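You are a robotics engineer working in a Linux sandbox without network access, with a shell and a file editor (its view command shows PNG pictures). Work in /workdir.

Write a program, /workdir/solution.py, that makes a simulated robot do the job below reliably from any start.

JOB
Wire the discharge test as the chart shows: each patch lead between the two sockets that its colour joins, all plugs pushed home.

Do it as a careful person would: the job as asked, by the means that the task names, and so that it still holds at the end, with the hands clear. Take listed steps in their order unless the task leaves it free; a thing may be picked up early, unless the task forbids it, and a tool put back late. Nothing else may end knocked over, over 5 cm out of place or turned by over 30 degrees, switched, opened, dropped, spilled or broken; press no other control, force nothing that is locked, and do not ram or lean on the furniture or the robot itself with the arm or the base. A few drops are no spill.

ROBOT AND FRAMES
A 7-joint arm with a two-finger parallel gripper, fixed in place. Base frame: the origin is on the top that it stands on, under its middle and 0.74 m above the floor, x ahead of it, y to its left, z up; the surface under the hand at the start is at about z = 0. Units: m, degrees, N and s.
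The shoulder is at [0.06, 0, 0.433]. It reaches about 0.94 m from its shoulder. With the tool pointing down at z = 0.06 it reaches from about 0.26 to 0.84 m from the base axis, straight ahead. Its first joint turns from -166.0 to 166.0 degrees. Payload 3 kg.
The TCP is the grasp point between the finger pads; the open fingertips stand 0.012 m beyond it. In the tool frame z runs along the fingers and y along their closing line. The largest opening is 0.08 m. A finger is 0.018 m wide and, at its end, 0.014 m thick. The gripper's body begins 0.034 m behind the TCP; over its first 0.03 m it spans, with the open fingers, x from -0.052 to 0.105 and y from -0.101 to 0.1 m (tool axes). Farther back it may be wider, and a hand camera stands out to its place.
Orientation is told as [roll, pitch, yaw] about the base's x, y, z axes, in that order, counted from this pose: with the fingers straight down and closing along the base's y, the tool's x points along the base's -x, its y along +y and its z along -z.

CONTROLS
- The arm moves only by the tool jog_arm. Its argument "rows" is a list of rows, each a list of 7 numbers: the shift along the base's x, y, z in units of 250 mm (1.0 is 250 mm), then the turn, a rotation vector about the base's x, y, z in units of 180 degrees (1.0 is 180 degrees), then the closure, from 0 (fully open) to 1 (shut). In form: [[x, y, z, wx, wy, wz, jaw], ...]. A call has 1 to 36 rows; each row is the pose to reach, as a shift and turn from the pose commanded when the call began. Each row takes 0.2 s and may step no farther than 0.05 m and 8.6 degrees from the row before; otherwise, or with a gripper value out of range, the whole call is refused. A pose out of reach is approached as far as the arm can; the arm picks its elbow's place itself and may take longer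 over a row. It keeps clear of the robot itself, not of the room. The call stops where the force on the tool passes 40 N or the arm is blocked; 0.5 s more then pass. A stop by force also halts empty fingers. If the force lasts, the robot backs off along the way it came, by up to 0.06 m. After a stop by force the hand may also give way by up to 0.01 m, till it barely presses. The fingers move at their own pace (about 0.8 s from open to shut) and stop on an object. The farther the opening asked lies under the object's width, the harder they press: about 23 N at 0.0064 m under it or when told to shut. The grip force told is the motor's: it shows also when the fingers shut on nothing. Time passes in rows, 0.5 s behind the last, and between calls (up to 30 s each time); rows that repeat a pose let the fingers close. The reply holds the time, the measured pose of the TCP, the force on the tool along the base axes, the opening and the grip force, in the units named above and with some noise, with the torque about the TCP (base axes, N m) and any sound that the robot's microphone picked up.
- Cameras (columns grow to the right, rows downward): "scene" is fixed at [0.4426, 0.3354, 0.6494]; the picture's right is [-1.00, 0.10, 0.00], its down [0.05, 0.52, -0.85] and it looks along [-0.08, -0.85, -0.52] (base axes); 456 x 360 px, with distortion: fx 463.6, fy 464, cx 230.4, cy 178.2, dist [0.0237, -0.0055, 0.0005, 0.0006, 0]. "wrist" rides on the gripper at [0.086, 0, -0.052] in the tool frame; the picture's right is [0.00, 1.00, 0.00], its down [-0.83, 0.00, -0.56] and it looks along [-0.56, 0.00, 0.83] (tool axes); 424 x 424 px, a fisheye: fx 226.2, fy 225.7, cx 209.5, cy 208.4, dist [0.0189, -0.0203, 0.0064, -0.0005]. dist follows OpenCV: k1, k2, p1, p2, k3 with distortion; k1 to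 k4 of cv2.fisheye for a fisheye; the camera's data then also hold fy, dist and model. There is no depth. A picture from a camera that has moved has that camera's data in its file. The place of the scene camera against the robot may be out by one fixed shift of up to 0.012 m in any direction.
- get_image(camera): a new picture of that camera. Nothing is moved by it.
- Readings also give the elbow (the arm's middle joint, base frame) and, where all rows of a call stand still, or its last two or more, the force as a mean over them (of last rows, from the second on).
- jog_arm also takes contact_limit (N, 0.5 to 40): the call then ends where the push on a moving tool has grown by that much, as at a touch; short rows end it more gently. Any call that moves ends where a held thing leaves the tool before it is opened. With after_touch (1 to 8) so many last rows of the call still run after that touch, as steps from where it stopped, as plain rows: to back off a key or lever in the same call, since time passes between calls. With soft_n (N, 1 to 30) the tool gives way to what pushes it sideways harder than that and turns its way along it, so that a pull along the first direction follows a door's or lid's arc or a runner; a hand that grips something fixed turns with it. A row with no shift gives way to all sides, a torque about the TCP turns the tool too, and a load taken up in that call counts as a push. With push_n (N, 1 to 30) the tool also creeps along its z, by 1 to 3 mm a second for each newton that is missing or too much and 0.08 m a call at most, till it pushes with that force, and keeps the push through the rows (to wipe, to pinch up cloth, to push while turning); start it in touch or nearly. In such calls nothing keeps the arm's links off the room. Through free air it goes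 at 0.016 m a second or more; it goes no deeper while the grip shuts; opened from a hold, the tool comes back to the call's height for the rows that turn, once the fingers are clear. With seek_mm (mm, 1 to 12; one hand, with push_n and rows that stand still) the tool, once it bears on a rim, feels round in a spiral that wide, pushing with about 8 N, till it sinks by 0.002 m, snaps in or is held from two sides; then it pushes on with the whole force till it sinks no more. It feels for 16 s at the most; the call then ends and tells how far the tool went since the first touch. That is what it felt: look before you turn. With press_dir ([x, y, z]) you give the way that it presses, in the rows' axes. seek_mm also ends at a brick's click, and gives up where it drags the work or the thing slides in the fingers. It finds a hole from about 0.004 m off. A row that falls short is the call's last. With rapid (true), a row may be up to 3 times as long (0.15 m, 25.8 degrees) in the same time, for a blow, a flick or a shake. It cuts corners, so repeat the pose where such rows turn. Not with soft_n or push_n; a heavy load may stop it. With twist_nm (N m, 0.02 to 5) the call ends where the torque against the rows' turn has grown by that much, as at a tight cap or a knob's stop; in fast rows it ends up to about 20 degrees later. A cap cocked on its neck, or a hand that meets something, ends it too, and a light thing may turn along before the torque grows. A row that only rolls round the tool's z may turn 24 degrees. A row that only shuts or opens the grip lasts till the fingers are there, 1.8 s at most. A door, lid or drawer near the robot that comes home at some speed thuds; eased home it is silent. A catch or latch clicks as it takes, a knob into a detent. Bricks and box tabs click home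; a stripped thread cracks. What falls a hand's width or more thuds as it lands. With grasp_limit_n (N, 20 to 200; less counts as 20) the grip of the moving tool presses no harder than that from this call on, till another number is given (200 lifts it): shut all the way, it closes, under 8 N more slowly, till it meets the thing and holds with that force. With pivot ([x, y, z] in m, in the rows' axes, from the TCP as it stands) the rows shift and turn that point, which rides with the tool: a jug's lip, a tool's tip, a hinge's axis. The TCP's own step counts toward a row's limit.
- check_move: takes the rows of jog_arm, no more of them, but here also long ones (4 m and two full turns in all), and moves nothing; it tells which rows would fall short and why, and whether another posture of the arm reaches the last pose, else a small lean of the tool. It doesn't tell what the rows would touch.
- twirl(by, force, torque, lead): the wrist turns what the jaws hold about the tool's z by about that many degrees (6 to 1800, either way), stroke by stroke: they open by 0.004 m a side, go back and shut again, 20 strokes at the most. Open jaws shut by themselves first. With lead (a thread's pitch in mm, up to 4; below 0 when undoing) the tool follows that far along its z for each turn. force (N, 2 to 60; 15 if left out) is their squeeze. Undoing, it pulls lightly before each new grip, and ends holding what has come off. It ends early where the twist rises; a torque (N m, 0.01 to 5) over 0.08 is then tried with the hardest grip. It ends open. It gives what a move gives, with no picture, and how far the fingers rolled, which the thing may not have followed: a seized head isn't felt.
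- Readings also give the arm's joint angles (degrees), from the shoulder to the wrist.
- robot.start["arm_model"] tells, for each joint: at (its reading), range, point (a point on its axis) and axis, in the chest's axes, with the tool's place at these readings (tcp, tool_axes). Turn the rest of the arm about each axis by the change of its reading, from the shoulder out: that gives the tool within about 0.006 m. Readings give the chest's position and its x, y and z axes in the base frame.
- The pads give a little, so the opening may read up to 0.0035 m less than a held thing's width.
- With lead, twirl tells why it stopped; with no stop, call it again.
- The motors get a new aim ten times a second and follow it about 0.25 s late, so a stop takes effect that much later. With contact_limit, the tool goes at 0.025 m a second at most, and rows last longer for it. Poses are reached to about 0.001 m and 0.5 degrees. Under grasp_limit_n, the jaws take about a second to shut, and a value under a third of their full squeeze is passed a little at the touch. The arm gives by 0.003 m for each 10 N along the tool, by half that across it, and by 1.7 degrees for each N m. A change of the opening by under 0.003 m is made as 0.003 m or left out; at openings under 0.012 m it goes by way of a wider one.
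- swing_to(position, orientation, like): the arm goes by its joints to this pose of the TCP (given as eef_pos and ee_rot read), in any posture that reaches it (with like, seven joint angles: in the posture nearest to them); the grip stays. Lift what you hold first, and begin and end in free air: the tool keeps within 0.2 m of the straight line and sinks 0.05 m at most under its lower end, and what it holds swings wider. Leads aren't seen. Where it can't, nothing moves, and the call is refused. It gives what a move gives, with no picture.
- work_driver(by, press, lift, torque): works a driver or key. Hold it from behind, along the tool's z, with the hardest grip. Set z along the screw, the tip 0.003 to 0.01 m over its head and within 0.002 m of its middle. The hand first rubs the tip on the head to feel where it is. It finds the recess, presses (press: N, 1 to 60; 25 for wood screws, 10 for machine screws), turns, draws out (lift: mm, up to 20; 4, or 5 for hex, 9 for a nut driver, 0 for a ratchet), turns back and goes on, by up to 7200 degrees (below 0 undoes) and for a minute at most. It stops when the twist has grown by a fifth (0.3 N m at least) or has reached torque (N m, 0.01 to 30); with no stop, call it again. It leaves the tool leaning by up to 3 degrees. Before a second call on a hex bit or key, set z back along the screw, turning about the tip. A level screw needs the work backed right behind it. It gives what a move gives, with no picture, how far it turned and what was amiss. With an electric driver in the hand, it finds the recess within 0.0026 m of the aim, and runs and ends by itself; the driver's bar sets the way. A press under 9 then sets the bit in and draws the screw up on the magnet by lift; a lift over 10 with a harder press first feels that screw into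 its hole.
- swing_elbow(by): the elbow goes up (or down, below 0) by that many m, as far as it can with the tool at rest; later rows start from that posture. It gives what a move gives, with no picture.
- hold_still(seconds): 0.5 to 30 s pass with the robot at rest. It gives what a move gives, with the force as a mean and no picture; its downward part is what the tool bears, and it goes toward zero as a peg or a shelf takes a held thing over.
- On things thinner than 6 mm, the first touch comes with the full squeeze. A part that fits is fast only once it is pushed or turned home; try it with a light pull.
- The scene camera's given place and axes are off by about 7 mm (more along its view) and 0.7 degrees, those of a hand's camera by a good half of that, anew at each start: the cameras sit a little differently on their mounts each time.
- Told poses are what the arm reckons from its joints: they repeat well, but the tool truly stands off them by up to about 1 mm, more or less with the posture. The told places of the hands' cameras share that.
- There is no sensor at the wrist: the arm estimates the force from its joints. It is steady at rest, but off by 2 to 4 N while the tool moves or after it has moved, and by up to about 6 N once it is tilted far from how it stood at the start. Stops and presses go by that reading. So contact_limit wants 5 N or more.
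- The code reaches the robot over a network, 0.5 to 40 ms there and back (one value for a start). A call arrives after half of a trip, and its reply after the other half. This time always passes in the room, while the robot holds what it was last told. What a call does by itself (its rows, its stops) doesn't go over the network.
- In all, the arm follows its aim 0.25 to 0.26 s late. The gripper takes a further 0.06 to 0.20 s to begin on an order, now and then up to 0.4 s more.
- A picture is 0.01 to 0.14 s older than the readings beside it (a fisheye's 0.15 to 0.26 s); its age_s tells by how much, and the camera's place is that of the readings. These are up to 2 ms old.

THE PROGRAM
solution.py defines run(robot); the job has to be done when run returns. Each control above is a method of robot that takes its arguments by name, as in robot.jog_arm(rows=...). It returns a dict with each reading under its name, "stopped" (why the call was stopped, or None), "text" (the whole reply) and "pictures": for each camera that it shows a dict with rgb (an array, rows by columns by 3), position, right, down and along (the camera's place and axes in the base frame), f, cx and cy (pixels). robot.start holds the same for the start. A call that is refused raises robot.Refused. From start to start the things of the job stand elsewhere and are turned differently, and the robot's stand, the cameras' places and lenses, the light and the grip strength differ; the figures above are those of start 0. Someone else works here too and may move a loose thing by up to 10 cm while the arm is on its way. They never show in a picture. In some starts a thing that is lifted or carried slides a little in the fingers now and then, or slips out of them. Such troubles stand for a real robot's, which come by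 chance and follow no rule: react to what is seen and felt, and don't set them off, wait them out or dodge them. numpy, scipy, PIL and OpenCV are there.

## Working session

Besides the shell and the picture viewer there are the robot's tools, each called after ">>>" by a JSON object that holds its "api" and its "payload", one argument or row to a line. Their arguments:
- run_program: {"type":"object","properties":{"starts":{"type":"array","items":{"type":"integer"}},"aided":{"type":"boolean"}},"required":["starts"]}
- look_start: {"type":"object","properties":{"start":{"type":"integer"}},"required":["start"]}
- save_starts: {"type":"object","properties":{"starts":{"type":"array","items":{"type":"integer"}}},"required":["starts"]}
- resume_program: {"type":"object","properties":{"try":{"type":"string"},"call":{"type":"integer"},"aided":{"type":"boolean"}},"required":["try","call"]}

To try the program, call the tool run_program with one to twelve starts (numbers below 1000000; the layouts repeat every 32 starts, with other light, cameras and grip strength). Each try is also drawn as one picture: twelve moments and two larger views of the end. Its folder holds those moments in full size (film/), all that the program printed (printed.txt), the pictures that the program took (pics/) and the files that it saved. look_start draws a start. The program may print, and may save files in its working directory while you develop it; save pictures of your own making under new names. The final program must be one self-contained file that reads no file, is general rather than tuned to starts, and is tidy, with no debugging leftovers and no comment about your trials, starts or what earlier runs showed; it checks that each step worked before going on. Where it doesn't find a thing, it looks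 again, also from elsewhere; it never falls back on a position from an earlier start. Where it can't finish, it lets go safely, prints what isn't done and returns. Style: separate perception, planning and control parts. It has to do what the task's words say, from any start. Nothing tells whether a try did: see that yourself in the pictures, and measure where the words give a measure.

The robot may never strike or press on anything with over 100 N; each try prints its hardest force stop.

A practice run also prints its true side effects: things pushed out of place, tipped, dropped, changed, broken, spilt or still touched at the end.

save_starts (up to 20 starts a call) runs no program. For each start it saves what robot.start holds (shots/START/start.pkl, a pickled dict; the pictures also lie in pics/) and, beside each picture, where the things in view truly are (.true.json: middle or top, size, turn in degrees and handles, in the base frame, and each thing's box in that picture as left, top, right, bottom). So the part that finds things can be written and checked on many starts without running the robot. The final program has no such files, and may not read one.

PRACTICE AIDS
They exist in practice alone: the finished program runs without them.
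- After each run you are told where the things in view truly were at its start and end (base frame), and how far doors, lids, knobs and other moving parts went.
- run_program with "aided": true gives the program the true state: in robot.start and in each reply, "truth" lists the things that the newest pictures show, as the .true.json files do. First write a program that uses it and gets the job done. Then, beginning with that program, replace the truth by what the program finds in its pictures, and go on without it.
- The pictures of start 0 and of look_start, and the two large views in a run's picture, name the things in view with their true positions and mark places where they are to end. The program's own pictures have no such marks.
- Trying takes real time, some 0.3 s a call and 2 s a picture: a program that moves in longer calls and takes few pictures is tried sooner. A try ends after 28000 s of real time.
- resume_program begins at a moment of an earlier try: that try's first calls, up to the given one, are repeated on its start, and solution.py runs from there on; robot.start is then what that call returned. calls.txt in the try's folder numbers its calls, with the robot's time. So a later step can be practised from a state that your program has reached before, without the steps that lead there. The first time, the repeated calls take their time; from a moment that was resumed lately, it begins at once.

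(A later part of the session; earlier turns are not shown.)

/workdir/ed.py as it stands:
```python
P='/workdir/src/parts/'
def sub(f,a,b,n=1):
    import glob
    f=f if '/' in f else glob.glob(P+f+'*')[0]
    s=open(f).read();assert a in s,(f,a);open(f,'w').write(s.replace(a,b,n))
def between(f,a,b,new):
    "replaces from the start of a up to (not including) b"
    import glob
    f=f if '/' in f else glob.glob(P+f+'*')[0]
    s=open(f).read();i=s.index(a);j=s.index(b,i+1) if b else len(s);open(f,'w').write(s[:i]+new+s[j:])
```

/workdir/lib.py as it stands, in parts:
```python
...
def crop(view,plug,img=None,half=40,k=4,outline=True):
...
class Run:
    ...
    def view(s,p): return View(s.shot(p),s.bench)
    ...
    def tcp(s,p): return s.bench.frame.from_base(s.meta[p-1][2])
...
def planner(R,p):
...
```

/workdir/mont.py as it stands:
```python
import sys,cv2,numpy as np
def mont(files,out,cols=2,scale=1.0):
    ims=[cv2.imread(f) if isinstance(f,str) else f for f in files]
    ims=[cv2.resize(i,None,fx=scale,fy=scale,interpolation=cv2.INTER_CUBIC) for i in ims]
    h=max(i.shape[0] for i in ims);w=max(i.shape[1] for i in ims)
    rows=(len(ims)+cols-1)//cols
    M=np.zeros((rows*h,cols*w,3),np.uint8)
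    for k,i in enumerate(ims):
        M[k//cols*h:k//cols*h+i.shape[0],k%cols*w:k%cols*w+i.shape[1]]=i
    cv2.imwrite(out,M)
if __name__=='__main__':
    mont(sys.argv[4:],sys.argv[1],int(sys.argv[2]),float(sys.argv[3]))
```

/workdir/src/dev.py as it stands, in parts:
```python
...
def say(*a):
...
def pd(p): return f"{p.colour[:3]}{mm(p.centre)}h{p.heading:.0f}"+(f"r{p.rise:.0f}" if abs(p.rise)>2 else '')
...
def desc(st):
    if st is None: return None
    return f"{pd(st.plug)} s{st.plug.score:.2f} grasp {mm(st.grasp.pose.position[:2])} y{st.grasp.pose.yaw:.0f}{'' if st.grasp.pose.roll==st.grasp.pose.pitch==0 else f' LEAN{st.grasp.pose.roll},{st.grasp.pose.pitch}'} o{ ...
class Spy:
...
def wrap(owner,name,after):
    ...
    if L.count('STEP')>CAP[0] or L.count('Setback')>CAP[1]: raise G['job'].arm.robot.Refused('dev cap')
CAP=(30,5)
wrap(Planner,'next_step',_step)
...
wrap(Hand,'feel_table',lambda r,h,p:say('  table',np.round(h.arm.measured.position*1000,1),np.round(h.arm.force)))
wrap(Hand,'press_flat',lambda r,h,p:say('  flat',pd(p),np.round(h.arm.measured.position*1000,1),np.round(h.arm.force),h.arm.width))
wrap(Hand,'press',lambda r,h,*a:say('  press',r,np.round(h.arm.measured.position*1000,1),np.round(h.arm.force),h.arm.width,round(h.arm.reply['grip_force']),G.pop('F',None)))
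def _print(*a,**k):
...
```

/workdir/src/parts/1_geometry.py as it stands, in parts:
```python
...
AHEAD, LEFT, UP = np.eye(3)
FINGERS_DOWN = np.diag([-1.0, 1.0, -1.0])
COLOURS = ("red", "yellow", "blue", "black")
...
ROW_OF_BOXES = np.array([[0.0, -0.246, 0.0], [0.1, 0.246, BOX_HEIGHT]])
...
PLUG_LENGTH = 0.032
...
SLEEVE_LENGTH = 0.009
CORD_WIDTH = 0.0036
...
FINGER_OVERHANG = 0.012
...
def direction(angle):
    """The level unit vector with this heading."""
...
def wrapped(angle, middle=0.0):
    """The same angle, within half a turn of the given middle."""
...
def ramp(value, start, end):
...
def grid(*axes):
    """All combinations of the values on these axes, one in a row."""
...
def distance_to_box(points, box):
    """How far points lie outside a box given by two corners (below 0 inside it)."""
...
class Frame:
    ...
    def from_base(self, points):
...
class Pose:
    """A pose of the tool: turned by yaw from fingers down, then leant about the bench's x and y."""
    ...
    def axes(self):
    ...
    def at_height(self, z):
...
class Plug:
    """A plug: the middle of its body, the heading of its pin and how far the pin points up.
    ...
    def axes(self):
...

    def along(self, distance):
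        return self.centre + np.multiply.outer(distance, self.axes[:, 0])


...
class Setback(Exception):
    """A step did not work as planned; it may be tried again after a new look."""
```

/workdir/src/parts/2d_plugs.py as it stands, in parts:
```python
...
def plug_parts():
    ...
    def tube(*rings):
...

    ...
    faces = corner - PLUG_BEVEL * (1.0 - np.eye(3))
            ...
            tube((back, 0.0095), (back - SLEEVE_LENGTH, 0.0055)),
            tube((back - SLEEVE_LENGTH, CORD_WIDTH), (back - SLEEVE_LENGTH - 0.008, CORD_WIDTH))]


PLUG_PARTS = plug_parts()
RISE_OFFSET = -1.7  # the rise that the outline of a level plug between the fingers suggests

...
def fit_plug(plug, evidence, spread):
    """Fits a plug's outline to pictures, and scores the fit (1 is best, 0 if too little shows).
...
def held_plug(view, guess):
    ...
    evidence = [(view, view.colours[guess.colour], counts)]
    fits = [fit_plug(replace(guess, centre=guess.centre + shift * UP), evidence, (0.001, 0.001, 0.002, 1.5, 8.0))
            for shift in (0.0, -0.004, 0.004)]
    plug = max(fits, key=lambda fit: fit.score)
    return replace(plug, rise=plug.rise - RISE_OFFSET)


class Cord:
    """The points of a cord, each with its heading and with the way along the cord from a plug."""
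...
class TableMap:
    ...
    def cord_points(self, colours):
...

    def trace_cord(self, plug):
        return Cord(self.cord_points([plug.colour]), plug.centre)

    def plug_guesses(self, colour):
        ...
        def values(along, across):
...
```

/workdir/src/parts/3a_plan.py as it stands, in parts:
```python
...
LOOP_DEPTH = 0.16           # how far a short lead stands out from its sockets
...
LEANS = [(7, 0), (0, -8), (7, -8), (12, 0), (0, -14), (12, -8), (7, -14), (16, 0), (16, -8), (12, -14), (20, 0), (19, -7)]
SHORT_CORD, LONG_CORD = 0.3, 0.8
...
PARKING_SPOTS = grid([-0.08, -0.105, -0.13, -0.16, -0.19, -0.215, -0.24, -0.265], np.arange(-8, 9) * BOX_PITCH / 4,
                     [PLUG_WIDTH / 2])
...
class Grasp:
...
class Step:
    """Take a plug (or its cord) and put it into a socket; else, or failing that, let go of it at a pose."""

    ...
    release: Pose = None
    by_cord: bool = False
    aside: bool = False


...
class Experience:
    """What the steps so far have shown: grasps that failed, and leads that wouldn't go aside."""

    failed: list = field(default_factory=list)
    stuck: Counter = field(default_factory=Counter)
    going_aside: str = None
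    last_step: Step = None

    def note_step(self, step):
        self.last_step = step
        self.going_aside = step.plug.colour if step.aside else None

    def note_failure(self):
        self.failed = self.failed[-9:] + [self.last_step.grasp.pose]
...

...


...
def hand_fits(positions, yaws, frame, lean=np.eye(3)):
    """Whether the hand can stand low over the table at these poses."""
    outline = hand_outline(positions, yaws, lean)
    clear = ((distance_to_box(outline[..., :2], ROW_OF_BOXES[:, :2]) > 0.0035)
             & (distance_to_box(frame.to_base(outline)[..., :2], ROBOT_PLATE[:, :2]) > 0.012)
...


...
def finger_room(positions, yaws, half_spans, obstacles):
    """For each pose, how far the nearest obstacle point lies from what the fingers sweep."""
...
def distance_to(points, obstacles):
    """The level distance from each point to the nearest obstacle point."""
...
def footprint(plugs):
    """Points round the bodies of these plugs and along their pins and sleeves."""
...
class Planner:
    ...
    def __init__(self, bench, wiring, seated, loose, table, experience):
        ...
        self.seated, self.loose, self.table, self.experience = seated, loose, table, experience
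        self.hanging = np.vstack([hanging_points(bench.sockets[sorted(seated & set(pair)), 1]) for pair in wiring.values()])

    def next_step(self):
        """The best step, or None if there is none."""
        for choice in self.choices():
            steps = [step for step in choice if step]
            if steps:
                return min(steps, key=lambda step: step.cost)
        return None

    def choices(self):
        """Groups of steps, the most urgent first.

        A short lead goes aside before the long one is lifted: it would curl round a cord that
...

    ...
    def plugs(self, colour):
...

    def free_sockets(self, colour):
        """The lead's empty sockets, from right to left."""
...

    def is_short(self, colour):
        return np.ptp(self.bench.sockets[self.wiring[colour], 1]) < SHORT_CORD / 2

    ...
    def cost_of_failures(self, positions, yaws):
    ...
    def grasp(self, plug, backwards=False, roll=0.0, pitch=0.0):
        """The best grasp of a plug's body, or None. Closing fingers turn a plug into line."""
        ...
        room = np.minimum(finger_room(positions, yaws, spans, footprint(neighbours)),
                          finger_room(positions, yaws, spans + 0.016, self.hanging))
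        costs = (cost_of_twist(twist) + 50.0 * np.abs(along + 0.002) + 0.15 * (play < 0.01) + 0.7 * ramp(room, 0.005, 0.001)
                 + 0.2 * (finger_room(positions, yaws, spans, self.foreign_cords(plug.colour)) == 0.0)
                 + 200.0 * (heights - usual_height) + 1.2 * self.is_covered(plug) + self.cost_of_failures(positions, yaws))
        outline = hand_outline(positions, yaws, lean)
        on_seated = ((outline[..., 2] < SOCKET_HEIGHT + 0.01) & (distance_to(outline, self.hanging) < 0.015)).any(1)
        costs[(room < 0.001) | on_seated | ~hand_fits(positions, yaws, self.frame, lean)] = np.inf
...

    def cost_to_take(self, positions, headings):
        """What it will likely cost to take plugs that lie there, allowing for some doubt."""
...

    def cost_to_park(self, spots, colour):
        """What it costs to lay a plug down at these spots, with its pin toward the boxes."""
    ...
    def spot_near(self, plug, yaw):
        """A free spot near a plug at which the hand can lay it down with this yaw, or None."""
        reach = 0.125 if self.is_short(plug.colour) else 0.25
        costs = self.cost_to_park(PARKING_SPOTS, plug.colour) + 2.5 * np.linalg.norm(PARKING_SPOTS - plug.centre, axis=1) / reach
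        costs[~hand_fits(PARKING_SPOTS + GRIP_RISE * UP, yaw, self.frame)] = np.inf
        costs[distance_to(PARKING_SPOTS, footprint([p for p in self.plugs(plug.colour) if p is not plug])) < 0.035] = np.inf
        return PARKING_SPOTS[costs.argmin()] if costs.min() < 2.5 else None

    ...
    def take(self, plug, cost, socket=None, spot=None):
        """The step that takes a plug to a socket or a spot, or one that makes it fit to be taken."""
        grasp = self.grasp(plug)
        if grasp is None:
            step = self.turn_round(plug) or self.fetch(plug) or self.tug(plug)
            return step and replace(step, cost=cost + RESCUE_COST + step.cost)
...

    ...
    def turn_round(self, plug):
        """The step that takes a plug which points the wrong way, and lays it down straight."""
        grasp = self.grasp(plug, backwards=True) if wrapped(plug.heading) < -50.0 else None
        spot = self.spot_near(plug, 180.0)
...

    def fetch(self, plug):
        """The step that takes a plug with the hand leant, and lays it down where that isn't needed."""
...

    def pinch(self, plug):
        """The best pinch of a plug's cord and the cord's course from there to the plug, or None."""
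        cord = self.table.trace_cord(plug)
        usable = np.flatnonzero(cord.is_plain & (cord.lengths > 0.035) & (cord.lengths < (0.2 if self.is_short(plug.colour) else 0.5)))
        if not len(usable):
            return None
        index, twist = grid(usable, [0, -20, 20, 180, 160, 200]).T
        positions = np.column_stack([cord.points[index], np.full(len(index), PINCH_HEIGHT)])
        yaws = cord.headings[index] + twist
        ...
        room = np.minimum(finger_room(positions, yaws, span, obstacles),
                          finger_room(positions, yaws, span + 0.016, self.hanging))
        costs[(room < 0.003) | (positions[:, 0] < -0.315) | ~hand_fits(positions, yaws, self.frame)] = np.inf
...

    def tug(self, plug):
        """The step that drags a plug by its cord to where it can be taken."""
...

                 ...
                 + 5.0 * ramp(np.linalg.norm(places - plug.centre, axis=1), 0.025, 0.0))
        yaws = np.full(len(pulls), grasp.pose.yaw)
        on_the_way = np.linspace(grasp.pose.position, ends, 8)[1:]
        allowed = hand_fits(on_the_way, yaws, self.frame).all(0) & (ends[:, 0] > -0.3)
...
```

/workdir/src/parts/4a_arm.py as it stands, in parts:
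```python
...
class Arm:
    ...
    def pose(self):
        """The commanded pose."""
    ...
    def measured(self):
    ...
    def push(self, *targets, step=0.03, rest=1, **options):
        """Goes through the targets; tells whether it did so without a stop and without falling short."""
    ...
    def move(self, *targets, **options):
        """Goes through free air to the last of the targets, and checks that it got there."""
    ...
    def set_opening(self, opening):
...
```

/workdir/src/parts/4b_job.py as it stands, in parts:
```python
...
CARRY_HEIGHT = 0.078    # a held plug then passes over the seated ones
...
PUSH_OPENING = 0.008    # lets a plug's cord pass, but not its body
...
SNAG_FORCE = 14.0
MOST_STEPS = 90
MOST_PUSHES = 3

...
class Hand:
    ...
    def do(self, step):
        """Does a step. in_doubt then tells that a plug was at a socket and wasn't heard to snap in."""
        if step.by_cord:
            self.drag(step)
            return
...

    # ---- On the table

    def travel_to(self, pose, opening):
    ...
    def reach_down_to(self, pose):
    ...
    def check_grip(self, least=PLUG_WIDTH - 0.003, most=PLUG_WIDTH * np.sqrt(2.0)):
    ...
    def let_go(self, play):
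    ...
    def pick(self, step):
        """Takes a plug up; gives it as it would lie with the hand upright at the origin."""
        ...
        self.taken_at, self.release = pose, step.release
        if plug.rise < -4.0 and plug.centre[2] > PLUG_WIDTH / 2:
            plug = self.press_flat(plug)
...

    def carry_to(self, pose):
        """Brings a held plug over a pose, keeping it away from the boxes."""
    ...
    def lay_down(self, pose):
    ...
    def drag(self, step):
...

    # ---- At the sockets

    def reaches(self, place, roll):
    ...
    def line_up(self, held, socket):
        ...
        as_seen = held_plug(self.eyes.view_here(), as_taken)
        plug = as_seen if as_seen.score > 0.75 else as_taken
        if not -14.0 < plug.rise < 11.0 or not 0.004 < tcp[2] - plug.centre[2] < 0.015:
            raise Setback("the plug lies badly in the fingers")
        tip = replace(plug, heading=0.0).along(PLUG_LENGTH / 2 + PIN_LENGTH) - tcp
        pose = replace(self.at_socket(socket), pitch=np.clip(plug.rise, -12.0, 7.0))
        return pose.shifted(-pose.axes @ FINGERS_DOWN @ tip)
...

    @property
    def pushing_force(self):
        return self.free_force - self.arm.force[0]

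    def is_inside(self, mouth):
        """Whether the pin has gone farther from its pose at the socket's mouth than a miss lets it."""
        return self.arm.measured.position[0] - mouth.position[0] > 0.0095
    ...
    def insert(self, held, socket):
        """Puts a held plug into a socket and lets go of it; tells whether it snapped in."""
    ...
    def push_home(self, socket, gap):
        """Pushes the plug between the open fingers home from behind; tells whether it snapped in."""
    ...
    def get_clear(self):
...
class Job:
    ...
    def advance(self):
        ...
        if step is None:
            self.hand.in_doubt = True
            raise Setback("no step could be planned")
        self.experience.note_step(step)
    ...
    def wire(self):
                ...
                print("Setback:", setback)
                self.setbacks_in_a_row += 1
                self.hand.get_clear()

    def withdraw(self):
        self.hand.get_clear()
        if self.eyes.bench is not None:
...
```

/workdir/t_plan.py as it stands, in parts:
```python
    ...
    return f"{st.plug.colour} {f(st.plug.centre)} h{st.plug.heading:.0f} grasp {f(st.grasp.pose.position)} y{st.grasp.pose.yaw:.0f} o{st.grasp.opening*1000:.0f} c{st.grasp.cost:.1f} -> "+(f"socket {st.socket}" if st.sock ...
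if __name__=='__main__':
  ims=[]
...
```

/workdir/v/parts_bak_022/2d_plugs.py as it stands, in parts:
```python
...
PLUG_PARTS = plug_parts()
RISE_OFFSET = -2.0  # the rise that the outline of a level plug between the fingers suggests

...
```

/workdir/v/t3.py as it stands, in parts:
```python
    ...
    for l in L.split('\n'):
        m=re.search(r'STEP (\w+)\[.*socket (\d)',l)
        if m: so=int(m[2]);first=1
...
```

View /workdir/v/a.png

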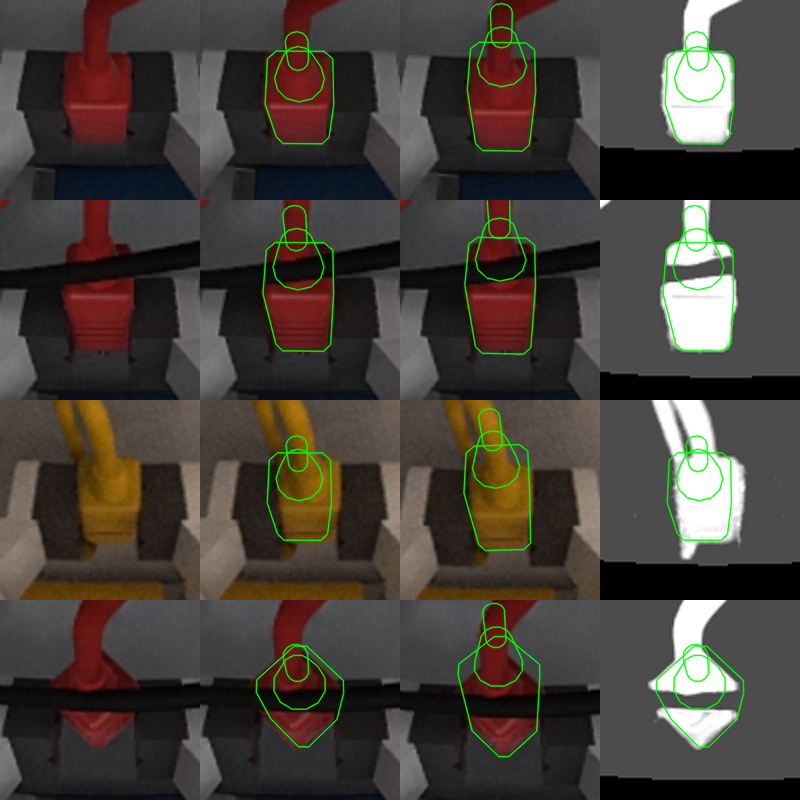

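```bash
cd /workdir; cat > v/t2.py <<'E'
exec(open('lib.py').read())
import re
from multiprocessing import Pool
def events(pat):
    out=[]
    for f in sorted(glob.glob(f'runs/{pat}/log.txt')):
        for l in open(f):
            m=re.search(r'STEP (\w+)\[',l)
            if m: col={'red':'red','yel':'yellow','blu':'blue','bla':'black'}[m[1]]
            m=re.search(r' p(\d+)\]   held .*guess \[(.*?)\] true \[.*?\] (\S+)',l)
            if m: out.append((f[5:-8],int(m[1]),col,np.array(m[2].split(),float)/1000,float(m[3])))
    return out
def truth_tip(R,p,col):
    t=R.tcp(p);tr=[x for x in R.meta[p-1][5] if x['name'].startswith(col+' ban')];c=min(tr,key=lambda x:np.linalg.norm(R.bench.frame.from_base(np.array(x['centre']))-t))
    ri=c['tilt']-90;return R.bench.frame.from_base(np.array(c['centre']))-t+.025*np.array([1,0,np.sin(np.radians(ri))]),ri
P0=[p.copy() for p in PLUG_PARTS]
def one(e):
    name,p,col,g,_=e;R=Run(name);v=R.view(p);t=R.tcp(p);tt,ri=truth_tip(R,p,col);guess=Plug(col,t+g,roll=45*(R.meta[p-1][4]>.0146))
    res=[]
    ev=[(v,v.colours[col],v.table if col=='black' else v.before_table)]
    for stub,starts in [(0,[(0,0),(-.004,0),(.004,0)]),(.014,[(z,r) for z in (-.002,.002) for r in (0,-12,-24,10)]),(.014,'again')]:
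        PLUG_PARTS[2]=P0[2].copy();PLUG_PARTS[2][12:,0]-=stub
        if starts=='again': q=fit_plug(replace(q,centre=q.centre*[0,1,1]+guess.centre*[1,0,0]),ev,(.001,.001,.002,1.5,8))
        else: q=max([fit_plug(replace(guess,centre=guess.centre+s*UP,rise=r),ev,(.001,.001,.002,1.5,8)) for s,r in starts],key=lambda f:f.score)
        w=replace(q,rise=q.rise+1.7);res+=[(w.along(.036)-t-tt)[2]*1000,w.rise-ri,q.score*100]
    return name,p,col,ri,np.round(res,1)
if __name__=='__main__':
    E=events('02[45678]_*');E=[e for e in E if abs(e[4])>3]+[e for e in E if abs(e[4])<=3][::2]
    out=Pool(2).map(one,E);np.set_printoptions(suppress=True,linewidth=200)
    for c in COLOURS:
        A=np.array([o[4] for o in out if o[2]==c and abs(o[3])<=3]);print(c,len(A),'mean',A.mean(0).round(1),'sd',A.std(0).round(1))
    for o in out:
        if abs(o[3])>7 or abs(o[4][6])>2.5: print(*o)
E
time python3 v/t2.py
```

```text
red 8 mean [-0.3 -0.9 97.6 -0.5 -1.1 97.6 -0.5 -0.8 97.5] sd [1.  0.7 1.7 1.  0.8 1.7 1.1 0.7 1.7]
yellow 7 mean [-0.2 -0.6 95.6 -0.2 -0.8 95.6 -0.3 -0.6 95.5] sd [0.6 0.3 2.2 0.7 0.4 2.2 0.7 0.3 2.2]
blue 8 mean [-0.3 -0.3 93.7 -0.6 -0.6 93.8 -0.6 -0.3 93.6] sd [0.4 0.4 2.4 0.8 0.6 2.4 0.5 0.4 2.4]
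black 8 mean [ 1.2  1.6 97.6  1.   1.1 97.7  1.   1.4 97.6] sd [0.5 0.9 1.2 0.5 0.5 1.3 0.5 0.6 1.3]
024_start0 8 black -8 [ 0.4  1.8 97.7 -0.6  0.1 98.4 -0.9  0.  98.4]
024_start0 33 yellow -9 [-0.9  0.3 93.8 -1.7 -0.9 94.3 -1.9 -1.  94.1]
024_start0 43 blue -8 [-0.6  1.1 83.  -3.1 -2.2 83.2 -7.9 -8.2 82.7]
025_start34 108 red -33 [ 6.   8.8 88.   5.4  7.  83.4  5.2  7.  84.2]
025_start34 113 red -24 [ 3.9 13.6 63.7 -0.2  1.5 74.9 -0.2  1.6 74.6]
025_start34 114 red -24 [ 1.9  8.2 71.  -0.8 -1.7 90.7 -0.8 -1.7 90.4]
025_start34 115 red -24 [ 0.   6.9 70.5 -1.8 -1.5 88.5 -2.  -1.5 88.3]
025_start36 108 yellow -18 [ 5.7  8.9 74.7  1.7 -1.1 86.6  1.7 -1.1 86.5]
025_start36 109 yellow -18 [ 6.1  8.5 85.1  2.1 -1.2 96.7  1.9 -1.7 96.5]
025_start36 110 yellow -17 [ 4.8  6.8 87.7  1.1 -2.1 96.8  1.1 -2.  96.7]
025_start43 99 red 14 [-0.9 -1.7 99.3 -0.5 -1.3 99.3 -0.7 -1.7 99.2]
026_start34 5 red -23 [ 3.3 13.6 67.6  0.5  0.9 90.   0.8  0.3 92.6]
026_start34 6 red -24 [ 3.2 24.5 60.7 -2.8  1.4 69.8 -2.8  1.1 71.3]
026_start34 7 red -25 [-3.8 13.2 60.7 -5.   1.8 60.8 -4.8  2.3 62.7]
027_start34 5 red 18 [ 0.1 -4.  99.3  0.8 -3.9 99.3  0.8 -3.7 99.3]
027_start34 10 red -13 [13.4 15.6 90.5  0.9  0.1 98.7  1.2 -0.2 98.7]
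027_start34 21 red -15 [ 3.9  8.6 86.   0.3 -0.  98.6  0.4 -0.3 98.5]
027_start34 22 red -15 [ 5.7 12.9 62.7  0.5  0.2 73.5  0.7  0.  73. ]
027_start34 23 red -16 [ 5.5 13.9 61.2  0.4  1.1 72.4  0.5  0.9 71.8]
027_start34 38 red -11 [ 2.6  4.7 81.2  0.1 -0.1 83.2  0.3 -0.  83.1]
027_start34 39 red -11 [ 3.6  6.8 79.2  0.7  1.9 80.7  1.   1.5 80.6]
027_start34 40 red -11 [ 3.   7.1 78.5  0.4  2.  80.   0.4  2.  80. ]
028_start36 10 yellow 10 [ 0.  -1.4 93.5 -0.4 -2.2 94.5  0.  -0.8 93.3]
real	2m19.093s
user	4m34.376s
sys	0m1.034s
```

```bash
cd /workdir; python3 - <<'E'
exec(open('/workdir/ed.py').read())
sub('2d','(back - SLEEVE_LENGTH - 0.008, CORD_WIDTH)','(back - SLEEVE_LENGTH - 0.022, CORD_WIDTH)')
sub('2d','''    fits = [fit_plug(replace(guess, centre=guess.centre + shift * UP), evidence, (0.001, 0.001, 0.002, 1.5, 8.0))
            for shift in (0.0, -0.004, 0.004)]
''','''    fits = [fit_plug(replace(guess, centre=guess.centre + shift * UP, rise=rise), evidence, (0.001, 0.001, 0.002, 1.5, 8.0))
            for shift, rise in grid([-0.002, 0.002], [10.0, 0.0, -12.0, -24.0])]
''')
sub('2d','RISE_OFFSET = -1.7','RISE_OFFSET = -2.0')
sub('2d','''    def trace_cord(self, plug):
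        return Cord(self.cord_points([plug.colour]), plug.centre)
''','''    def trace_cord(self, colour, start):
        return Cord(self.cord_points([colour]), start)
''')
sub('1_','''    def along(self, distance):''','''    @property
    def tail(self):
        """Where the cord leaves the sleeve."""
        return self.along(-PLUG_LENGTH / 2 - SLEEVE_LENGTH)

    def along(self, distance):''')
between('4b','''        if plug.rise < -4.0 and plug''','''    def carry_to''','''        hand = pose.axes @ FINGERS_DOWN
        offset, pin = (plug.centre - self.arm.measured.position) @ hand, plug.axes[:, 0] @ hand
        self.arm.move(pose.at_height(CARRY_HEIGHT), step=0.02, contact_limit=SNAG_FORCE)
        self.check_grip()
        return Plug(plug.colour, offset * [1, 0, 1], rise=np.degrees(np.arcsin(pin[2])))

''')
sub('4b','as_seen.score > 0.75','as_seen.score > 0.6')
sub('4b','not -14.0 < plug.rise < 11.0 or not 0.004 <','not -33.0 < plug.rise < 11.0 or not 0.003 <')
sub('4b','np.clip(plug.rise, -12.0, 7.0)','np.clip(plug.rise, -28.0, 7.0)')
sub('4b','''            self.hand.in_doubt = True
            raise Setback("no step could be planned")''','''            self.hand.in_doubt, self.experience = True, Experience()
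            raise Setback("no step could be planned")''')
sub('4b','''                self.setbacks_in_a_row += 1
                self.hand.get_clear()
''','''                self.setbacks_in_a_row += 1
                if self.setbacks_in_a_row > MOST_SETBACKS:
                    raise
                self.hand.get_clear()
''')
sub('4b','MOST_PUSHES = 3','MOST_SETBACKS = 15      # in a row\nMOST_PUSHES = 3')
sub('/workdir/src/dev.py',"wrap(Hand,'press_flat',lambda r,h,p:say('  flat',pd(p),np.round(h.arm.measured.position*1000,1),np.round(h.arm.force),h.arm.width))\n","")
sub('/workdir/src/dev.py',"LEAN{st.grasp.pose.roll},{st.grasp.pose.pitch}","LEAN{st.grasp.pose.roll:.0f},{st.grasp.pose.pitch:.0f}")
sub('/workdir/src/dev.py',"CAP=(30,5)","CAP=(36,8)")
# planner
sub('3a','''    clear = ((distance_to_box(outline[..., :2], ROW_OF_BOXES[:, :2]) > 0.0035)''','''    overhang = 0.03 * max(lean[0, 2], 0.0)
    clear = ((distance_to_box(outline[..., :2], ROW_OF_BOXES[:, :2]) > 0.0035 + overhang)''')
sub('3a','''    def cost_to_take(self, positions, headings):''','''    def square_grasp(self, plug):
        """The grasp that follows a tilted plug with the hand's lean as far as there is room, or None."""
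        tilt = np.clip(plug.rise, -28.0, 14.0) if abs(plug.rise) > 8.0 else 0.0
        leans = np.outer([0.7, 0.35, 0.0], -tilt * direction(plug.heading + 90.0))
        return next(filter(None, (self.grasp(plug, roll=roll, pitch=pitch) for roll, pitch, _ in leans)), None)

    def cost_to_take(self, positions, headings):''')
sub('3a','''        grasp = self.grasp(plug)
        if grasp is None:
            step =''','''        grasp = self.square_grasp(plug)
        if grasp is None:
            step =''')
sub('3a','''        costs = self.cost_to_park(PARKING_SPOTS, plug.colour) + 2.5 * np.linalg.norm(PARKING_SPOTS - plug.centre, axis=1) / reach
''','''        shifts = np.linalg.norm(PARKING_SPOTS - plug.centre, axis=1)
        costs = self.cost_to_park(PARKING_SPOTS, plug.colour) + 2.5 * np.maximum(shifts, 0.08 - shifts) / reach
''')
sub('3a','''footprint([p for p in self.plugs(plug.colour) if p is not plug])) < 0.035]''','''footprint(self.partners(plug))) < 0.035]''')
sub('3a','''    def free_sockets(self, colour):''','''    def partners(self, plug):
        """The loose plug at the other end of a plug's lead, if there is one."""
        return [other for other in self.plugs(plug.colour) if other is not plug]

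    def free_sockets(self, colour):''')
sub('3a','''if wrapped(plug.heading) < -50.0 else None''','''if abs(wrapped(plug.heading - 30.0)) > 80.0 else None''')
sub('3a','''        cord = self.table.trace_cord(plug)
        usable = np.flatnonzero(cord.is_plain & (cord.lengths > 0.035) & (cord.lengths < (0.2 if self.is_short(plug.colour) else 0.5)))
        if not len(usable):
            return None
        index, twist = grid(usable, [0, -20, 20, 180, 160, 200]).T
''','''        cord = self.table.trace_cord(plug.colour, plug.centre)
        usable = (cord.lengths > 0.035) & (cord.lengths < (0.2 if self.is_short(plug.colour) else 0.5))
        for partner in self.partners(plug) * self.is_short(plug.colour):
            from_plug, from_partner = (self.table.trace_cord(end.colour, end.tail).lengths for end in (plug, partner))
            usable &= from_plug < from_partner
        if not usable.any():
            return None
        index, twist = grid(np.flatnonzero(usable), [0, -20, 20, 180, 160, 200]).T
''')
sub('3a','''                 + self.cost_of_failures(positions, yaws))
        obstacles = np.vstack([footprint(self.loose)''','''                 + 4.0 * ~cord.is_plain[index] + self.cost_of_failures(positions, yaws))
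        obstacles = np.vstack([footprint(self.loose)''')
sub('3a','''        yaws = np.full(len(pulls), grasp.pose.yaw)
''','''        for partner in self.partners(plug) * self.is_short(plug.colour):
            own_side = np.sign(plug.tail[1] - partner.tail[1])
            costs += 2.0 * ramp(own_side * (places[:, 1] - partner.centre[1]), 0.04, 0.0)
        yaws = np.full(len(pulls), grasp.pose.yaw)
''')
sub('3a','return np.ptp(self.bench.sockets[self.wiring[colour], 1]) < SHORT_CORD / 2','return bool(np.ptp(self.bench.sockets[self.wiring[colour], 1]) < SHORT_CORD / 2)')
E
cat > v/t1.py <<'E'
exec(open('lib.py').read())
for n,p in [('025_start36',89),('025_start36',106),('025_start36',117),('025_start34',106),('025_start34',111),('023_start2',65),('023_start2',73),('025_start42',78)]:
    print(n,p,desc(planner(Run(n),p).next_step()))
E
python3 v/t1.py; python3 exp.py 025_start34 '[0,2,3,4,5,6,7]' -
```

```text
025_start36 89 yellow [-206, 122] h21 y25 lean0,0 c0.7 -> [-282, -20] CORD at [-282, 90] cost 6.2
025_start36 106 yellow [-127, -28] h-65 y-45 lean9,4 c1.0 -> socket 4 cost 2.0
025_start36 117 None
025_start34 106 red [-92, 142] h15 y15 lean-5,19 c0.0 -> socket 1 cost 1.0
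025_start34 111 red [-82, 155] h3 y3 lean-1,16 c0.0 -> socket 1 cost 1.0
023_start2 65 yellow [-154, 80] h47 y50 lean0,0 c0.5 -> [-264, -4] CORD at [-195, 36] cost 6.0
023_start2 73 red [-42, -62] h47 y72 lean0,0 c1.6 -> [-289, -30] CORD at [-144, -69] cost 10.6
025_start42 78 black [-64, -329] h-20 y-64 lean0,0 c1.6 -> [-288, -119] CORD at [-213, -249] cost 4.1
```

>>> {"api": "resume_program", "payload": {
  "try": "025_start34",
  "call": 518,
  "aided": true
}}

```text
start 34: the program ran to its end; ended at 838 s after 39 calls; force stops 0; side effects: none; picture: runs/029_start34/film.png
truly, at the start (base frame, m): red patch lead middle [0.248, 0.531, 0.005]; red banana plug middle [0.307, 0.443, 0.007], turned -163.0 degrees; red banana plug middle [0.243, 0.43, 0.007], turned -164.0 degrees; yellow patch lead middle [0.346, 0.624, 0.006]; yellow banana plug middle [0.444, 0.591, 0.007], turned -127.0 degrees; yellow banana plug middle [0.405, 0.54, 0.007], turned -126.0 degrees; blue patch lead middle [0.288, 0.464, 0.003]; blue banana plug middle [0.385, 0.432, 0.007], turned -125.0 degrees; blue banana plug middle [0.349, 0.38, 0.007], turned -126.0 degrees; black patch lead middle [0.251, 0.542, 0.003]; black banana plug middle [0.11, 0.28, 0.007], turned -149.0 degrees; black banana plug middle [0.548, 0.541, 0.007], turned -150.0 degrees
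truly, at the end (base frame, m): red patch lead middle [0.494, 0.544, 0.026]; red banana plug middle [0.569, 0.502, 0.036], turned -135.0 degrees; red banana plug middle [0.524, 0.456, 0.036], turned -135.0 degrees; yellow patch lead middle [0.389, 0.457, 0.02]; yellow banana plug middle [0.481, 0.413, 0.036], turned -135.0 degrees; yellow banana plug middle [0.435, 0.367, 0.036], turned -135.0 degrees; blue patch lead middle [0.301, 0.368, 0.02]; blue banana plug middle [0.393, 0.325, 0.036], turned -135.0 degrees; blue banana plug middle [0.347, 0.279, 0.036], turned -135.0 degrees; black patch lead middle [0.367, 0.485, 0.027]; black banana plug middle [0.304, 0.237, 0.036], turned -135.0 degrees; black banana plug middle [0.612, 0.544, 0.036], turned -135.0 degrees; wiring chart middle [0.597, 0.183, 0.133], turned -138.0 degrees
All leads are wired as the chart shows. steps 1 setbacks 0 t 838 cpu 6
```

```bash
cd /workdir; python3 show.py 029_start34 0 999 | cut -c1-170
```

```text
[6 p3] survey 3 BAD red[-92,142,19]h15r-29s0.96 true red[-94,147,15]h-13r-33
[6 p3] STEP red[-92,142,19]h15r-29 y15 LEAN-5,19 -> socket 1 cost 1.0
[15 p5]   held [-0.3 -0.6 -6.4] r-14.3 h-0.9 guess [ 0.4  0.  -6.8] true [-0.4  1.7 -8.8] -13 -8
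[28 p5]   press True [-17.8 158.   42.3] [-2.  1. -0.] 0.0163 35 [(-42,0),(-24,7),(-23,9),(-22,11),(-22,14),(-18,11),(-18,2)]
[38 p9] gaps {0: -0.2,1: 0.5,2: -0.6,3: 0.3,4: 0.1,5: 0.3,6: 0.6,7: -0.2}
[39 p9] PRINT All leads are wired as the chart shows.
[39 p9] truth red[-17,158,36]h-0 yel[-17,33,36]h-0 yel[-17,-32,36]h-0 blu[-17,-92,36]h-0 blu[-17,-157,36]h-0 bla[-18,-217,36]h-0 bla[-16,218,36]h-0
```

```bash
cd /workdir; cat > v/t1.py <<'E'
exec(open('lib.py').read())
R=Run('025_start36');P=planner(R,117);p=P.loose[0];print(pd(p))
print(P.grasp(p,True),P.spot_near(p,180),P.pinch(p))
for roll,pitch in LEANS: 
    g=P.grasp(p,True,roll,pitch)
    if g: print(g)
for a in (-.002,.004,.01):
  pos=np.array([p.along(a)*[1,1,0]+.016*UP]*7);y=p.heading+180+np.arange(-30,31,10.)
  print(hand_fits(pos,y,P.frame),finger_room(pos,y,.0265+.016,P.hanging).round(3),finger_room(pos,y,.0235,P.hanging).round(3))
E
python3 v/t1.py
```

```text
yel[-60.0, -59.3, 9.6]h159r4s0.82
None [-0.13    -0.03125  0.0065 ] None
[False False False  True  True  True  True] [0. 0. 0. 0. 0. 0. 0.] [0.011 0.009 0.008 0.008 0.008 0.009 0.008]
[False False False  True  True  True  True] [0.001 0.    0.    0.    0.    0.    0.   ] [0.013 0.011 0.01  0.01  0.01  0.011 0.01 ]
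[False False False  True  True  True  True] [0.003 0.    0.    0.    0.    0.    0.   ] [0.015 0.013 0.012 0.012 0.012 0.013 0.012]
```

```bash
cd /workdir; python3 - <<'E'
exec(open('/workdir/ed.py').read())
between('3a','''    def next_step(self):''','''    def choices(self):''','''    def next_step(self):
        """The best step, or None. Only if there is no other may the fingers brush a seated lead's cord."""
        for depth in (LOOP_DEPTH, PLUG_LENGTH + SLEEVE_LENGTH):
            self.keep_off = self.hanging[self.hanging[:, 0] >= -depth]
            for choice in self.choices():
                steps = [step for step in choice if step]
                if steps:
                    return min(steps, key=lambda step: step.cost)
        return None

''')
sub('3a','''for pair in wiring.values()])
''','''for pair in wiring.values()])
        self.keep_off = self.hanging
''')
sub('3a','finger_room(positions, yaws, spans + 0.016, self.hanging))','finger_room(positions, yaws, spans + 0.016, self.keep_off))')
sub('3a','(distance_to(outline, self.hanging) < 0.015)','(distance_to(outline, self.keep_off) < 0.015)')
sub('3a','finger_room(positions, yaws, span + 0.016, self.hanging))','finger_room(positions, yaws, span + 0.016, self.keep_off))')
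E
cat > v/t1.py <<'E'
exec(open('lib.py').read())
for n,p in [('025_start36',117),('025_start36',137)]:
    print(n,p,desc(planner(Run(n),p).next_step()))
E
python3 v/t1.py; python3 exp.py 025_start36 '[0,1,2,3,5,6,7]' -
```

```text
025_start36 117 yellow [-60, -59] h159 y339 lean0,0 c0.2 -> [-130, -31] cost 3.5
025_start36 137 yellow [-60, -60] h160 y340 lean0,0 c0.2 -> [-130, -31] cost 3.5
```

>>> {"api": "resume_program", "payload": {
  "try": "025_start36",
  "call": 637,
  "aided": true
}}

```text
start 36: the program ran to its end; ended at 1233 s after 192 calls; force stops 0; side effects: none; picture: runs/030_start36/film.png
truly, at the start (base frame, m): red patch lead middle [0.127, 0.469, 0.003]; red banana plug middle [0.227, 0.446, 0.007], turned -122.0 degrees; red banana plug middle [0.195, 0.391, 0.007], turned -121.0 degrees; yellow patch lead middle [0.433, 0.645, 0.003]; yellow banana plug middle [0.511, 0.578, 0.007], turned -149.0 degrees; yellow banana plug middle [0.456, 0.544, 0.007], turned -149.0 degrees; blue patch lead middle [0.234, 0.458, 0.003]; blue banana plug middle [0.335, 0.44, 0.007], turned -118.0 degrees; blue banana plug middle [0.305, 0.383, 0.007], turned -118.0 degrees; black patch lead middle [0.255, 0.588, 0.002]; black banana plug middle [0.135, 0.324, 0.007], turned -142.0 degrees; black banana plug middle [0.557, 0.613, 0.007], turned -142.0 degrees
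truly, at the end (base frame, m): red patch lead middle [0.409, 0.548, 0.02]; red banana plug middle [0.499, 0.502, 0.036], turned -135.0 degrees; red banana plug middle [0.453, 0.456, 0.036], turned -135.0 degrees; yellow patch lead middle [0.33, 0.398, 0.025]; yellow banana plug middle [0.3, 0.388, 0.007], turned 14.0 degrees; yellow banana plug middle [0.41, 0.413, 0.036], turned -135.0 degrees; blue patch lead middle [0.231, 0.368, 0.018]; blue banana plug middle [0.322, 0.325, 0.036], turned -135.0 degrees; blue banana plug middle [0.276, 0.279, 0.036], turned -135.0 degrees; black patch lead middle [0.283, 0.532, 0.01]; black banana plug middle [0.234, 0.237, 0.036], turned -135.0 degrees; black banana plug middle [0.541, 0.544, 0.036], turned -135.0 degrees; wiring chart middle [0.519, 0.193, 0.133], turned -139.0 degrees
Not done: the yellow lead(s). steps 10 setbacks 9 t 1233 cpu 55
```

```bash
cd /workdir; python3 show.py 030_start36 0 999 | cut -c1-170
```

```text
[6 p3] STEP yel[-60,-59,9]h159r4 s0.79 y339 c0.2 -> [-130,-31] y180 cost 3.5
[10 p4] PRINT Setback: something was in the fingers' way
[17 p7] STEP yel[-58,-62,8]h-208r6 s0.82 y-8 o32 c1.7 -> [-130,-31] y180 cost 3.5
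[21 p8] PRINT Setback: something was in the fingers' way
[40 p17] survey 9 BAD yel[-59,-64,8]h-212r5s0.86 true yel[-57,-65,7]h158
[40 p17] STEP yel[-59,-64,8]h-212r5 s0.86 grasp [-60,36] y23 o16 c4.9 -> [-166,-70] y23 CORD cost 3.6
[42 p18] PRINT Setback: the cord isn't where it was seen
[61 p27] survey 9 BAD yel[-59,-65,8]h-212r5s0.88 true yel[-57,-65,7]h158
[61 p27] STEP yel[-59,-65,8]h-212r5 s0.88 grasp [-66,33] y25 o16 c6.0 -> [-172,-73] y25 CORD cost 3.6
[63 p28] PRINT Setback: the cord isn't where it was seen
[82 p37] survey 9 BAD yel[-59,-65,8]h-212r6s0.86 true yel[-57,-65,7]h158
[82 p37] STEP yel[-59,-65,8]h-212r6 s0.86 grasp [-60,36] y4 o16 c6.8 -> [-166,-70] y4 CORD cost 3.6
[84 p38] PRINT Setback: the cord isn't where it was seen
[103 p47] survey 9 BAD yel[-55,-67,7]h-30r-3s0.90 true yel[-57,-65,7]h158
[103 p47] STEP yel[-55,-67,7]h-30r-3 y-20 o28 c2.0 -> socket 4 cost 3.0
[107 p48] PRINT Setback: something was in the fingers' way
[126 p57] survey 9 BAD yel[-55,-69,6]h-27r-3s0.89 true yel[-59,-69,7]h147
[126 p57] STEP yel[-55,-69,6]h-27r-3 s0.89 y-17 LEAN0,-8 o28 c2.4 -> [-80,-31] y0 cost 3.5
[130 p58] PRINT Setback: something was in the fingers' way
[149 p67] STEP yel[-59,-68,7]h151r3 grasp [-57,36] y6 o16 c4.0 -> [-187,-39] y6 CORD cost 3.6
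[151 p68] PRINT Setback: the cord isn't where it was seen
[170 p77] survey 9 BAD yel[-56,-70,7]h-28r-3s0.91 true yel[-59,-70,7]h149
[170 p77] STEP yel[-56,-70,7]h-28r-3 grasp [-57,36] y-7 o16 c8.3 -> [-187,-39] y-7 CORD cost 3.6
[172 p78] PRINT Setback: the cord isn't where it was seen
[191 p87] STEP yel[-59,-68,7]h150r3 grasp [-63,33] y16 o16 c4.9 -> [-193,-42] y16 CORD cost 3.6
[191 p87] PRINT Stopped: dev cap
[192 p87] PRINT Not done: the yellow lead(s).
[192 p87] truth red[-18,156,36]h-0 red[-18,91,36]h-0 yel[-59,-70,7]h149 yel[-18,31,36]h-0 blu[-18,-94,36]h-0 blu[-18,-159,36]h-0 bla[-18,-218,36]h-0 bla[-18,216,36]h-0
```

```bash
cd /workdir; python3 show.py 030_start36 0 22 f | grep '!' | cut -c1-170; python3 show.py 030_start36 100 130 f | grep '!' | cut -c1-170; cat > v/t1.py <<'E'
exec(open('lib.py').read())
R=Run('030_start36');ims=[]
for p in (4,12,16,17):
    v=R.view(p);ims.append(crop(v,Plug('yellow',np.array([-.06,-.04,.01])),half=100,k=2,outline=False))
mont(ims,'v/a.png',4,.8)
E
python3 v/t1.py
```

```text
[10 p4]    ! ['stopped in row 7: the force on the tool changed by as much as was aske'] [-58,-59,23] [-1. -1.  0.] 0.0253
[21 p8]    ! ['stopped in row 7: the force on the tool changed by as much as was aske'] [-61,-59,19] [-0. -2.  4.] 0.0321
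[107 p48]    ! ['stopped in row 7: the force on the tool changed by as much as was aske'] [-62,-61,19] [ 0. -2.  4.] 0.0283
[130 p58]    ! ['stopped in row 7: the force on the tool changed by as much as was aske'] [-59,-66,21] [ 1. -0.  4.] 0.0286
```

View /workdir/v/a.png

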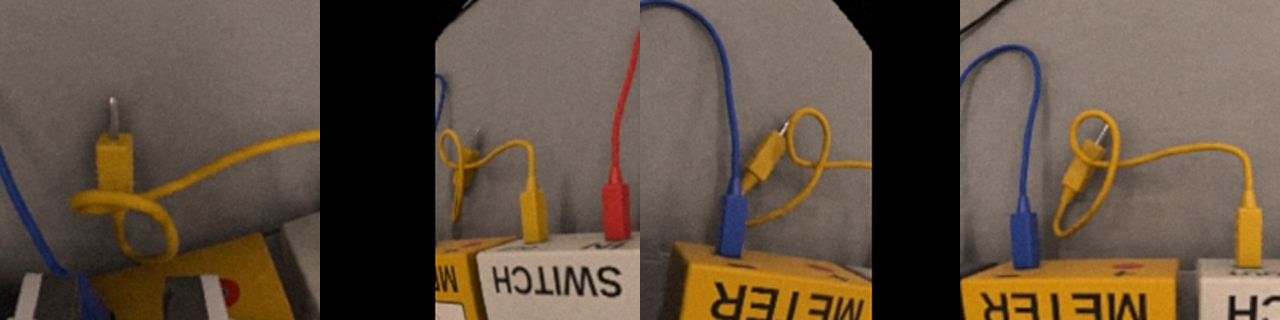

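```bash
cd /workdir; python3 - <<'E'
exec(open('/workdir/ed.py').read())
sub('3a','''    """Take a plug (or its cord) and put it into a socket; else, or failing that, let go of it at a pose."""''',
'''    """Take a plug and put it into a socket; else, or failing that, let go of it at a pose.

    A plug that can't be taken is moved by its cord, which is pinched or runs through the fingers."""''')
sub('3a','''    by_cord: bool = False
''','''    by_cord: bool = False
    combs: bool = False
''')
sub('3a','''    """What the steps so far have shown: grasps that failed, and leads that wouldn't go aside."""
''','''    """What the steps so far have shown: grasps that failed, leads that wouldn't go aside or were combed."""
''')
sub('3a','''    going_aside: str = None
''','''    combed: Counter = field(default_factory=Counter)
    going_aside: str = None
''')
sub('3a','''        self.going_aside = step.plug.colour if step.aside else None
''','''        self.going_aside = step.plug.colour if step.aside else None
        self.combed[step.plug.colour] += step.combs
''')
sub('3a','self.turn_round(plug) or self.fetch(plug) or self.tug(plug)','self.turn_round(plug) or self.fetch(plug) or self.comb(plug) or self.tug(plug)')
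sub('3a','''    def pinch(self, plug):''','''    def comb(self, plug):
        """The step that runs a half seated short lead through the fingers, which draws its plug into the open."""
        seated = sorted(self.seated & set(self.wiring[plug.colour]))
        if not seated or not self.is_short(plug.colour) or self.experience.combed[plug.colour] >= 2:
            return None
        start = self.bench.sockets[seated[0]] * LEFT + [-0.061, 0.0, FINGER_OVERHANG + 0.002]
        ends = start + grid([-0.18, -0.16, -0.14], [0.0, -0.04, 0.04, 0.08], [0.0])
        fits = hand_fits(np.linspace(start, ends, 8), 0.0, self.frame).all(0)
        if not fits.any():
            return None
        return Step(plug, Grasp(Pose(start), 0.022, 0.0), 0.0, release=Pose(ends[fits.argmax()]), by_cord=True, combs=True)

    def pinch(self, plug):''')
between('4b','''        if step.by_cord:
            self.drag(step)''','''    # ---- On the table''','''        if step.combs:
            self.comb(step)
        elif step.by_cord:
            self.drag(step)
        elif step.socket is None:
            self.pick(step)
            self.lay_down(step.release)
        else:
            self.in_doubt = not (self.insert(self.pick(step), step.socket) or self.push_home(step.socket, 0.007))

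''')
sub('4b','''"""Does a step. in_doubt then tells that a plug was at a socket and wasn't heard to snap in."""''','''"""Does a step. in_doubt then tells that a plug wasn't heard to snap in, or may have been pulled out."""''')
sub('4b','''    # ---- At the sockets
''','''    def comb(self, step):
        self.travel_to(step.grasp.pose.at_height(CARRY_HEIGHT), step.grasp.opening)
        self.reach_down_to(step.grasp.pose)
        self.in_doubt = True
        self.arm.set_opening(PUSH_OPENING)
        self.arm.push(step.release, step=0.005, contact_limit=9.0)
        self.let_go(0.025)

    # ---- At the sockets
''')
sub('/workdir/src/dev.py',"(' CORD' if st.by_cord else '')","(' CORD' if st.by_cord else '')+' COMB'*st.combs")
E
python3 exp.py 025_start36 '[0,1,2,3,5,6,7]' -
```

```text
(no output)
```

>>> {"api": "resume_program", "payload": {
  "try": "025_start36",
  "call": 637,
  "aided": true
}}

```text
start 36: the program ran to its end; ended at 1212 s after 169 calls; force stops 0; side effects: none; picture: runs/031_start36/film.png
truly, at the start (base frame, m): red patch lead middle [0.127, 0.469, 0.003]; red banana plug middle [0.227, 0.446, 0.007], turned -122.0 degrees; red banana plug middle [0.195, 0.391, 0.007], turned -121.0 degrees; yellow patch lead middle [0.433, 0.645, 0.003]; yellow banana plug middle [0.511, 0.578, 0.007], turned -149.0 degrees; yellow banana plug middle [0.456, 0.544, 0.007], turned -149.0 degrees; blue patch lead middle [0.234, 0.458, 0.003]; blue banana plug middle [0.335, 0.44, 0.007], turned -118.0 degrees; blue banana plug middle [0.305, 0.383, 0.007], turned -118.0 degrees; black patch lead middle [0.255, 0.588, 0.002]; black banana plug middle [0.135, 0.324, 0.007], turned -142.0 degrees; black banana plug middle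 [0.557, 0.613, 0.007], turned -142.0 degrees
truly, at the end (base frame, m): red patch lead middle [0.409, 0.548, 0.02]; red banana plug middle [0.499, 0.502, 0.036], turned -135.0 degrees; red banana plug middle [0.453, 0.456, 0.036], turned -135.0 degrees; yellow patch lead middle [0.343, 0.39, 0.024]; yellow banana plug middle [0.364, 0.368, 0.036], turned -119.0 degrees; yellow banana plug middle [0.41, 0.414, 0.036], turned -135.0 degrees; blue patch lead middle [0.23, 0.368, 0.02]; blue banana plug middle [0.322, 0.325, 0.036], turned -135.0 degrees; blue banana plug middle [0.276, 0.279, 0.036], turned -135.0 degrees; black patch lead middle [0.283, 0.532, 0.01]; black banana plug middle [0.234, 0.237, 0.036], turned -135.0 degrees; black banana plug middle [0.541, 0.544, 0.036], turned -135.0 degrees; wiring chart middle [0.519, 0.193, 0.133], turned -139.0 degrees
All leads are wired as the chart shows. steps 4 setbacks 2 t 1212 cpu 24
```

```bash
cd /workdir; python3 show.py 031_start36 0 999 f | cut -c1-170
```

```text
[6 p3] survey 3 yel[-60,-59,10]h159r4
[6 p3] STEP yel[-60,-59,10]h159r4 s0.80 grasp [-61,33] y0 o22 -> [-241,33] y0 CORD COMB cost 3.5
[9 p3] PRINT Setback: something was in the fingers' way
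[16 p6] survey 3 yel[-60,-58,10]h161r8
[16 p6] STEP yel[-60,-58,10]h161r8 s0.84 grasp [-61,33] y0 o22 -> [-241,33] y0 CORD COMB cost 3.5
[19 p6] PRINT Setback: something was in the fingers' way
[38 p15] survey 9 yel[-60,-59,8]h-199r5
[38 p15] STEP yel[-60,-59,8]h-199r5 y-19 c0.2 -> [-130,-31] y180 cost 3.5
[48 p16]    ! ['stopped in row 7: the force on the tool changed by as much as was aske'] [-129,-26,22] [2. 2. 3.] 0.0139
[59 p19] survey 3 yel[-126,-24,10]h-3r6   BAD yel[-126,-24,10]h-3r6s0.83 true yel[-127,-20,12]h-26r9
[59 p19] STEP yel[-126,-24,10]h-3r6 s0.83 y-3 -> socket 4 cost 1.0
[69 p21]   held [ 1.3  1.8 -5.6] r6.9 h0.1 guess [ 2.9  0.  -6.7] true [11.7 10.3 -5. ] 10 -102
[81 p21]   press False [-22.  -33.9  41.3] [ 1. -1. -3.] 0.0125 28 [(-41,2),(-41,2),(-23,7),(-23,9),(-22,13),(-22,15),(-22,-3)]
[99 p21]   press True [-41.9 -32.7  44.7] [-1. -1.  1.] 0.0088 0 [(-47,10),(-46,12),(-45,15),(-41,11),(-41,15),(-41,19),(-42,1)]
[110 p25] gaps {0: 0.2,1: -0.2,2: 0.4,3: -0.1,4: 1.7,5: 0.1,6: -0.6,7: -1.1}
[128 p25]   press False [-42.7 -32.7  44.9] [-1. -2. -0.] 0.0071 0 [(-42,2),(-41,5),(-41,11),(-41,13),(-41,18),(-41,22),(-43,1)]
[139 p29] gaps {0: -0.2,1: -0.6,2: 0.3,3: 0.7,4: 2.0,5: 0.6,6: -0.6,7: 0.7}
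[157 p29]   press False [-42.6 -32.2  45.1] [-0. -1.  0.] 0.0085 0 [(-41,2),(-41,5),(-41,9),(-41,12),(-41,17),(-41,20),(-43,-1)]
[168 p33] gaps {0: -0.5,1: -0.1,2: 1.0,3: 0.5,4: 1.4,5: -0.4,6: -0.6,7: 0.7}
[169 p33] PRINT All leads are wired as the chart shows.
[169 p33] truth red[-18,156,36]h-0 red[-18,91,36]h-0 yel[-19,-37,36]h16 yel[-19,31,36]h-0 blu[-18,-94,36]h-0 blu[-18,-159,36]h-0 bla[-18,-218,36]h-0 bla[-18,216,36]h-0
```

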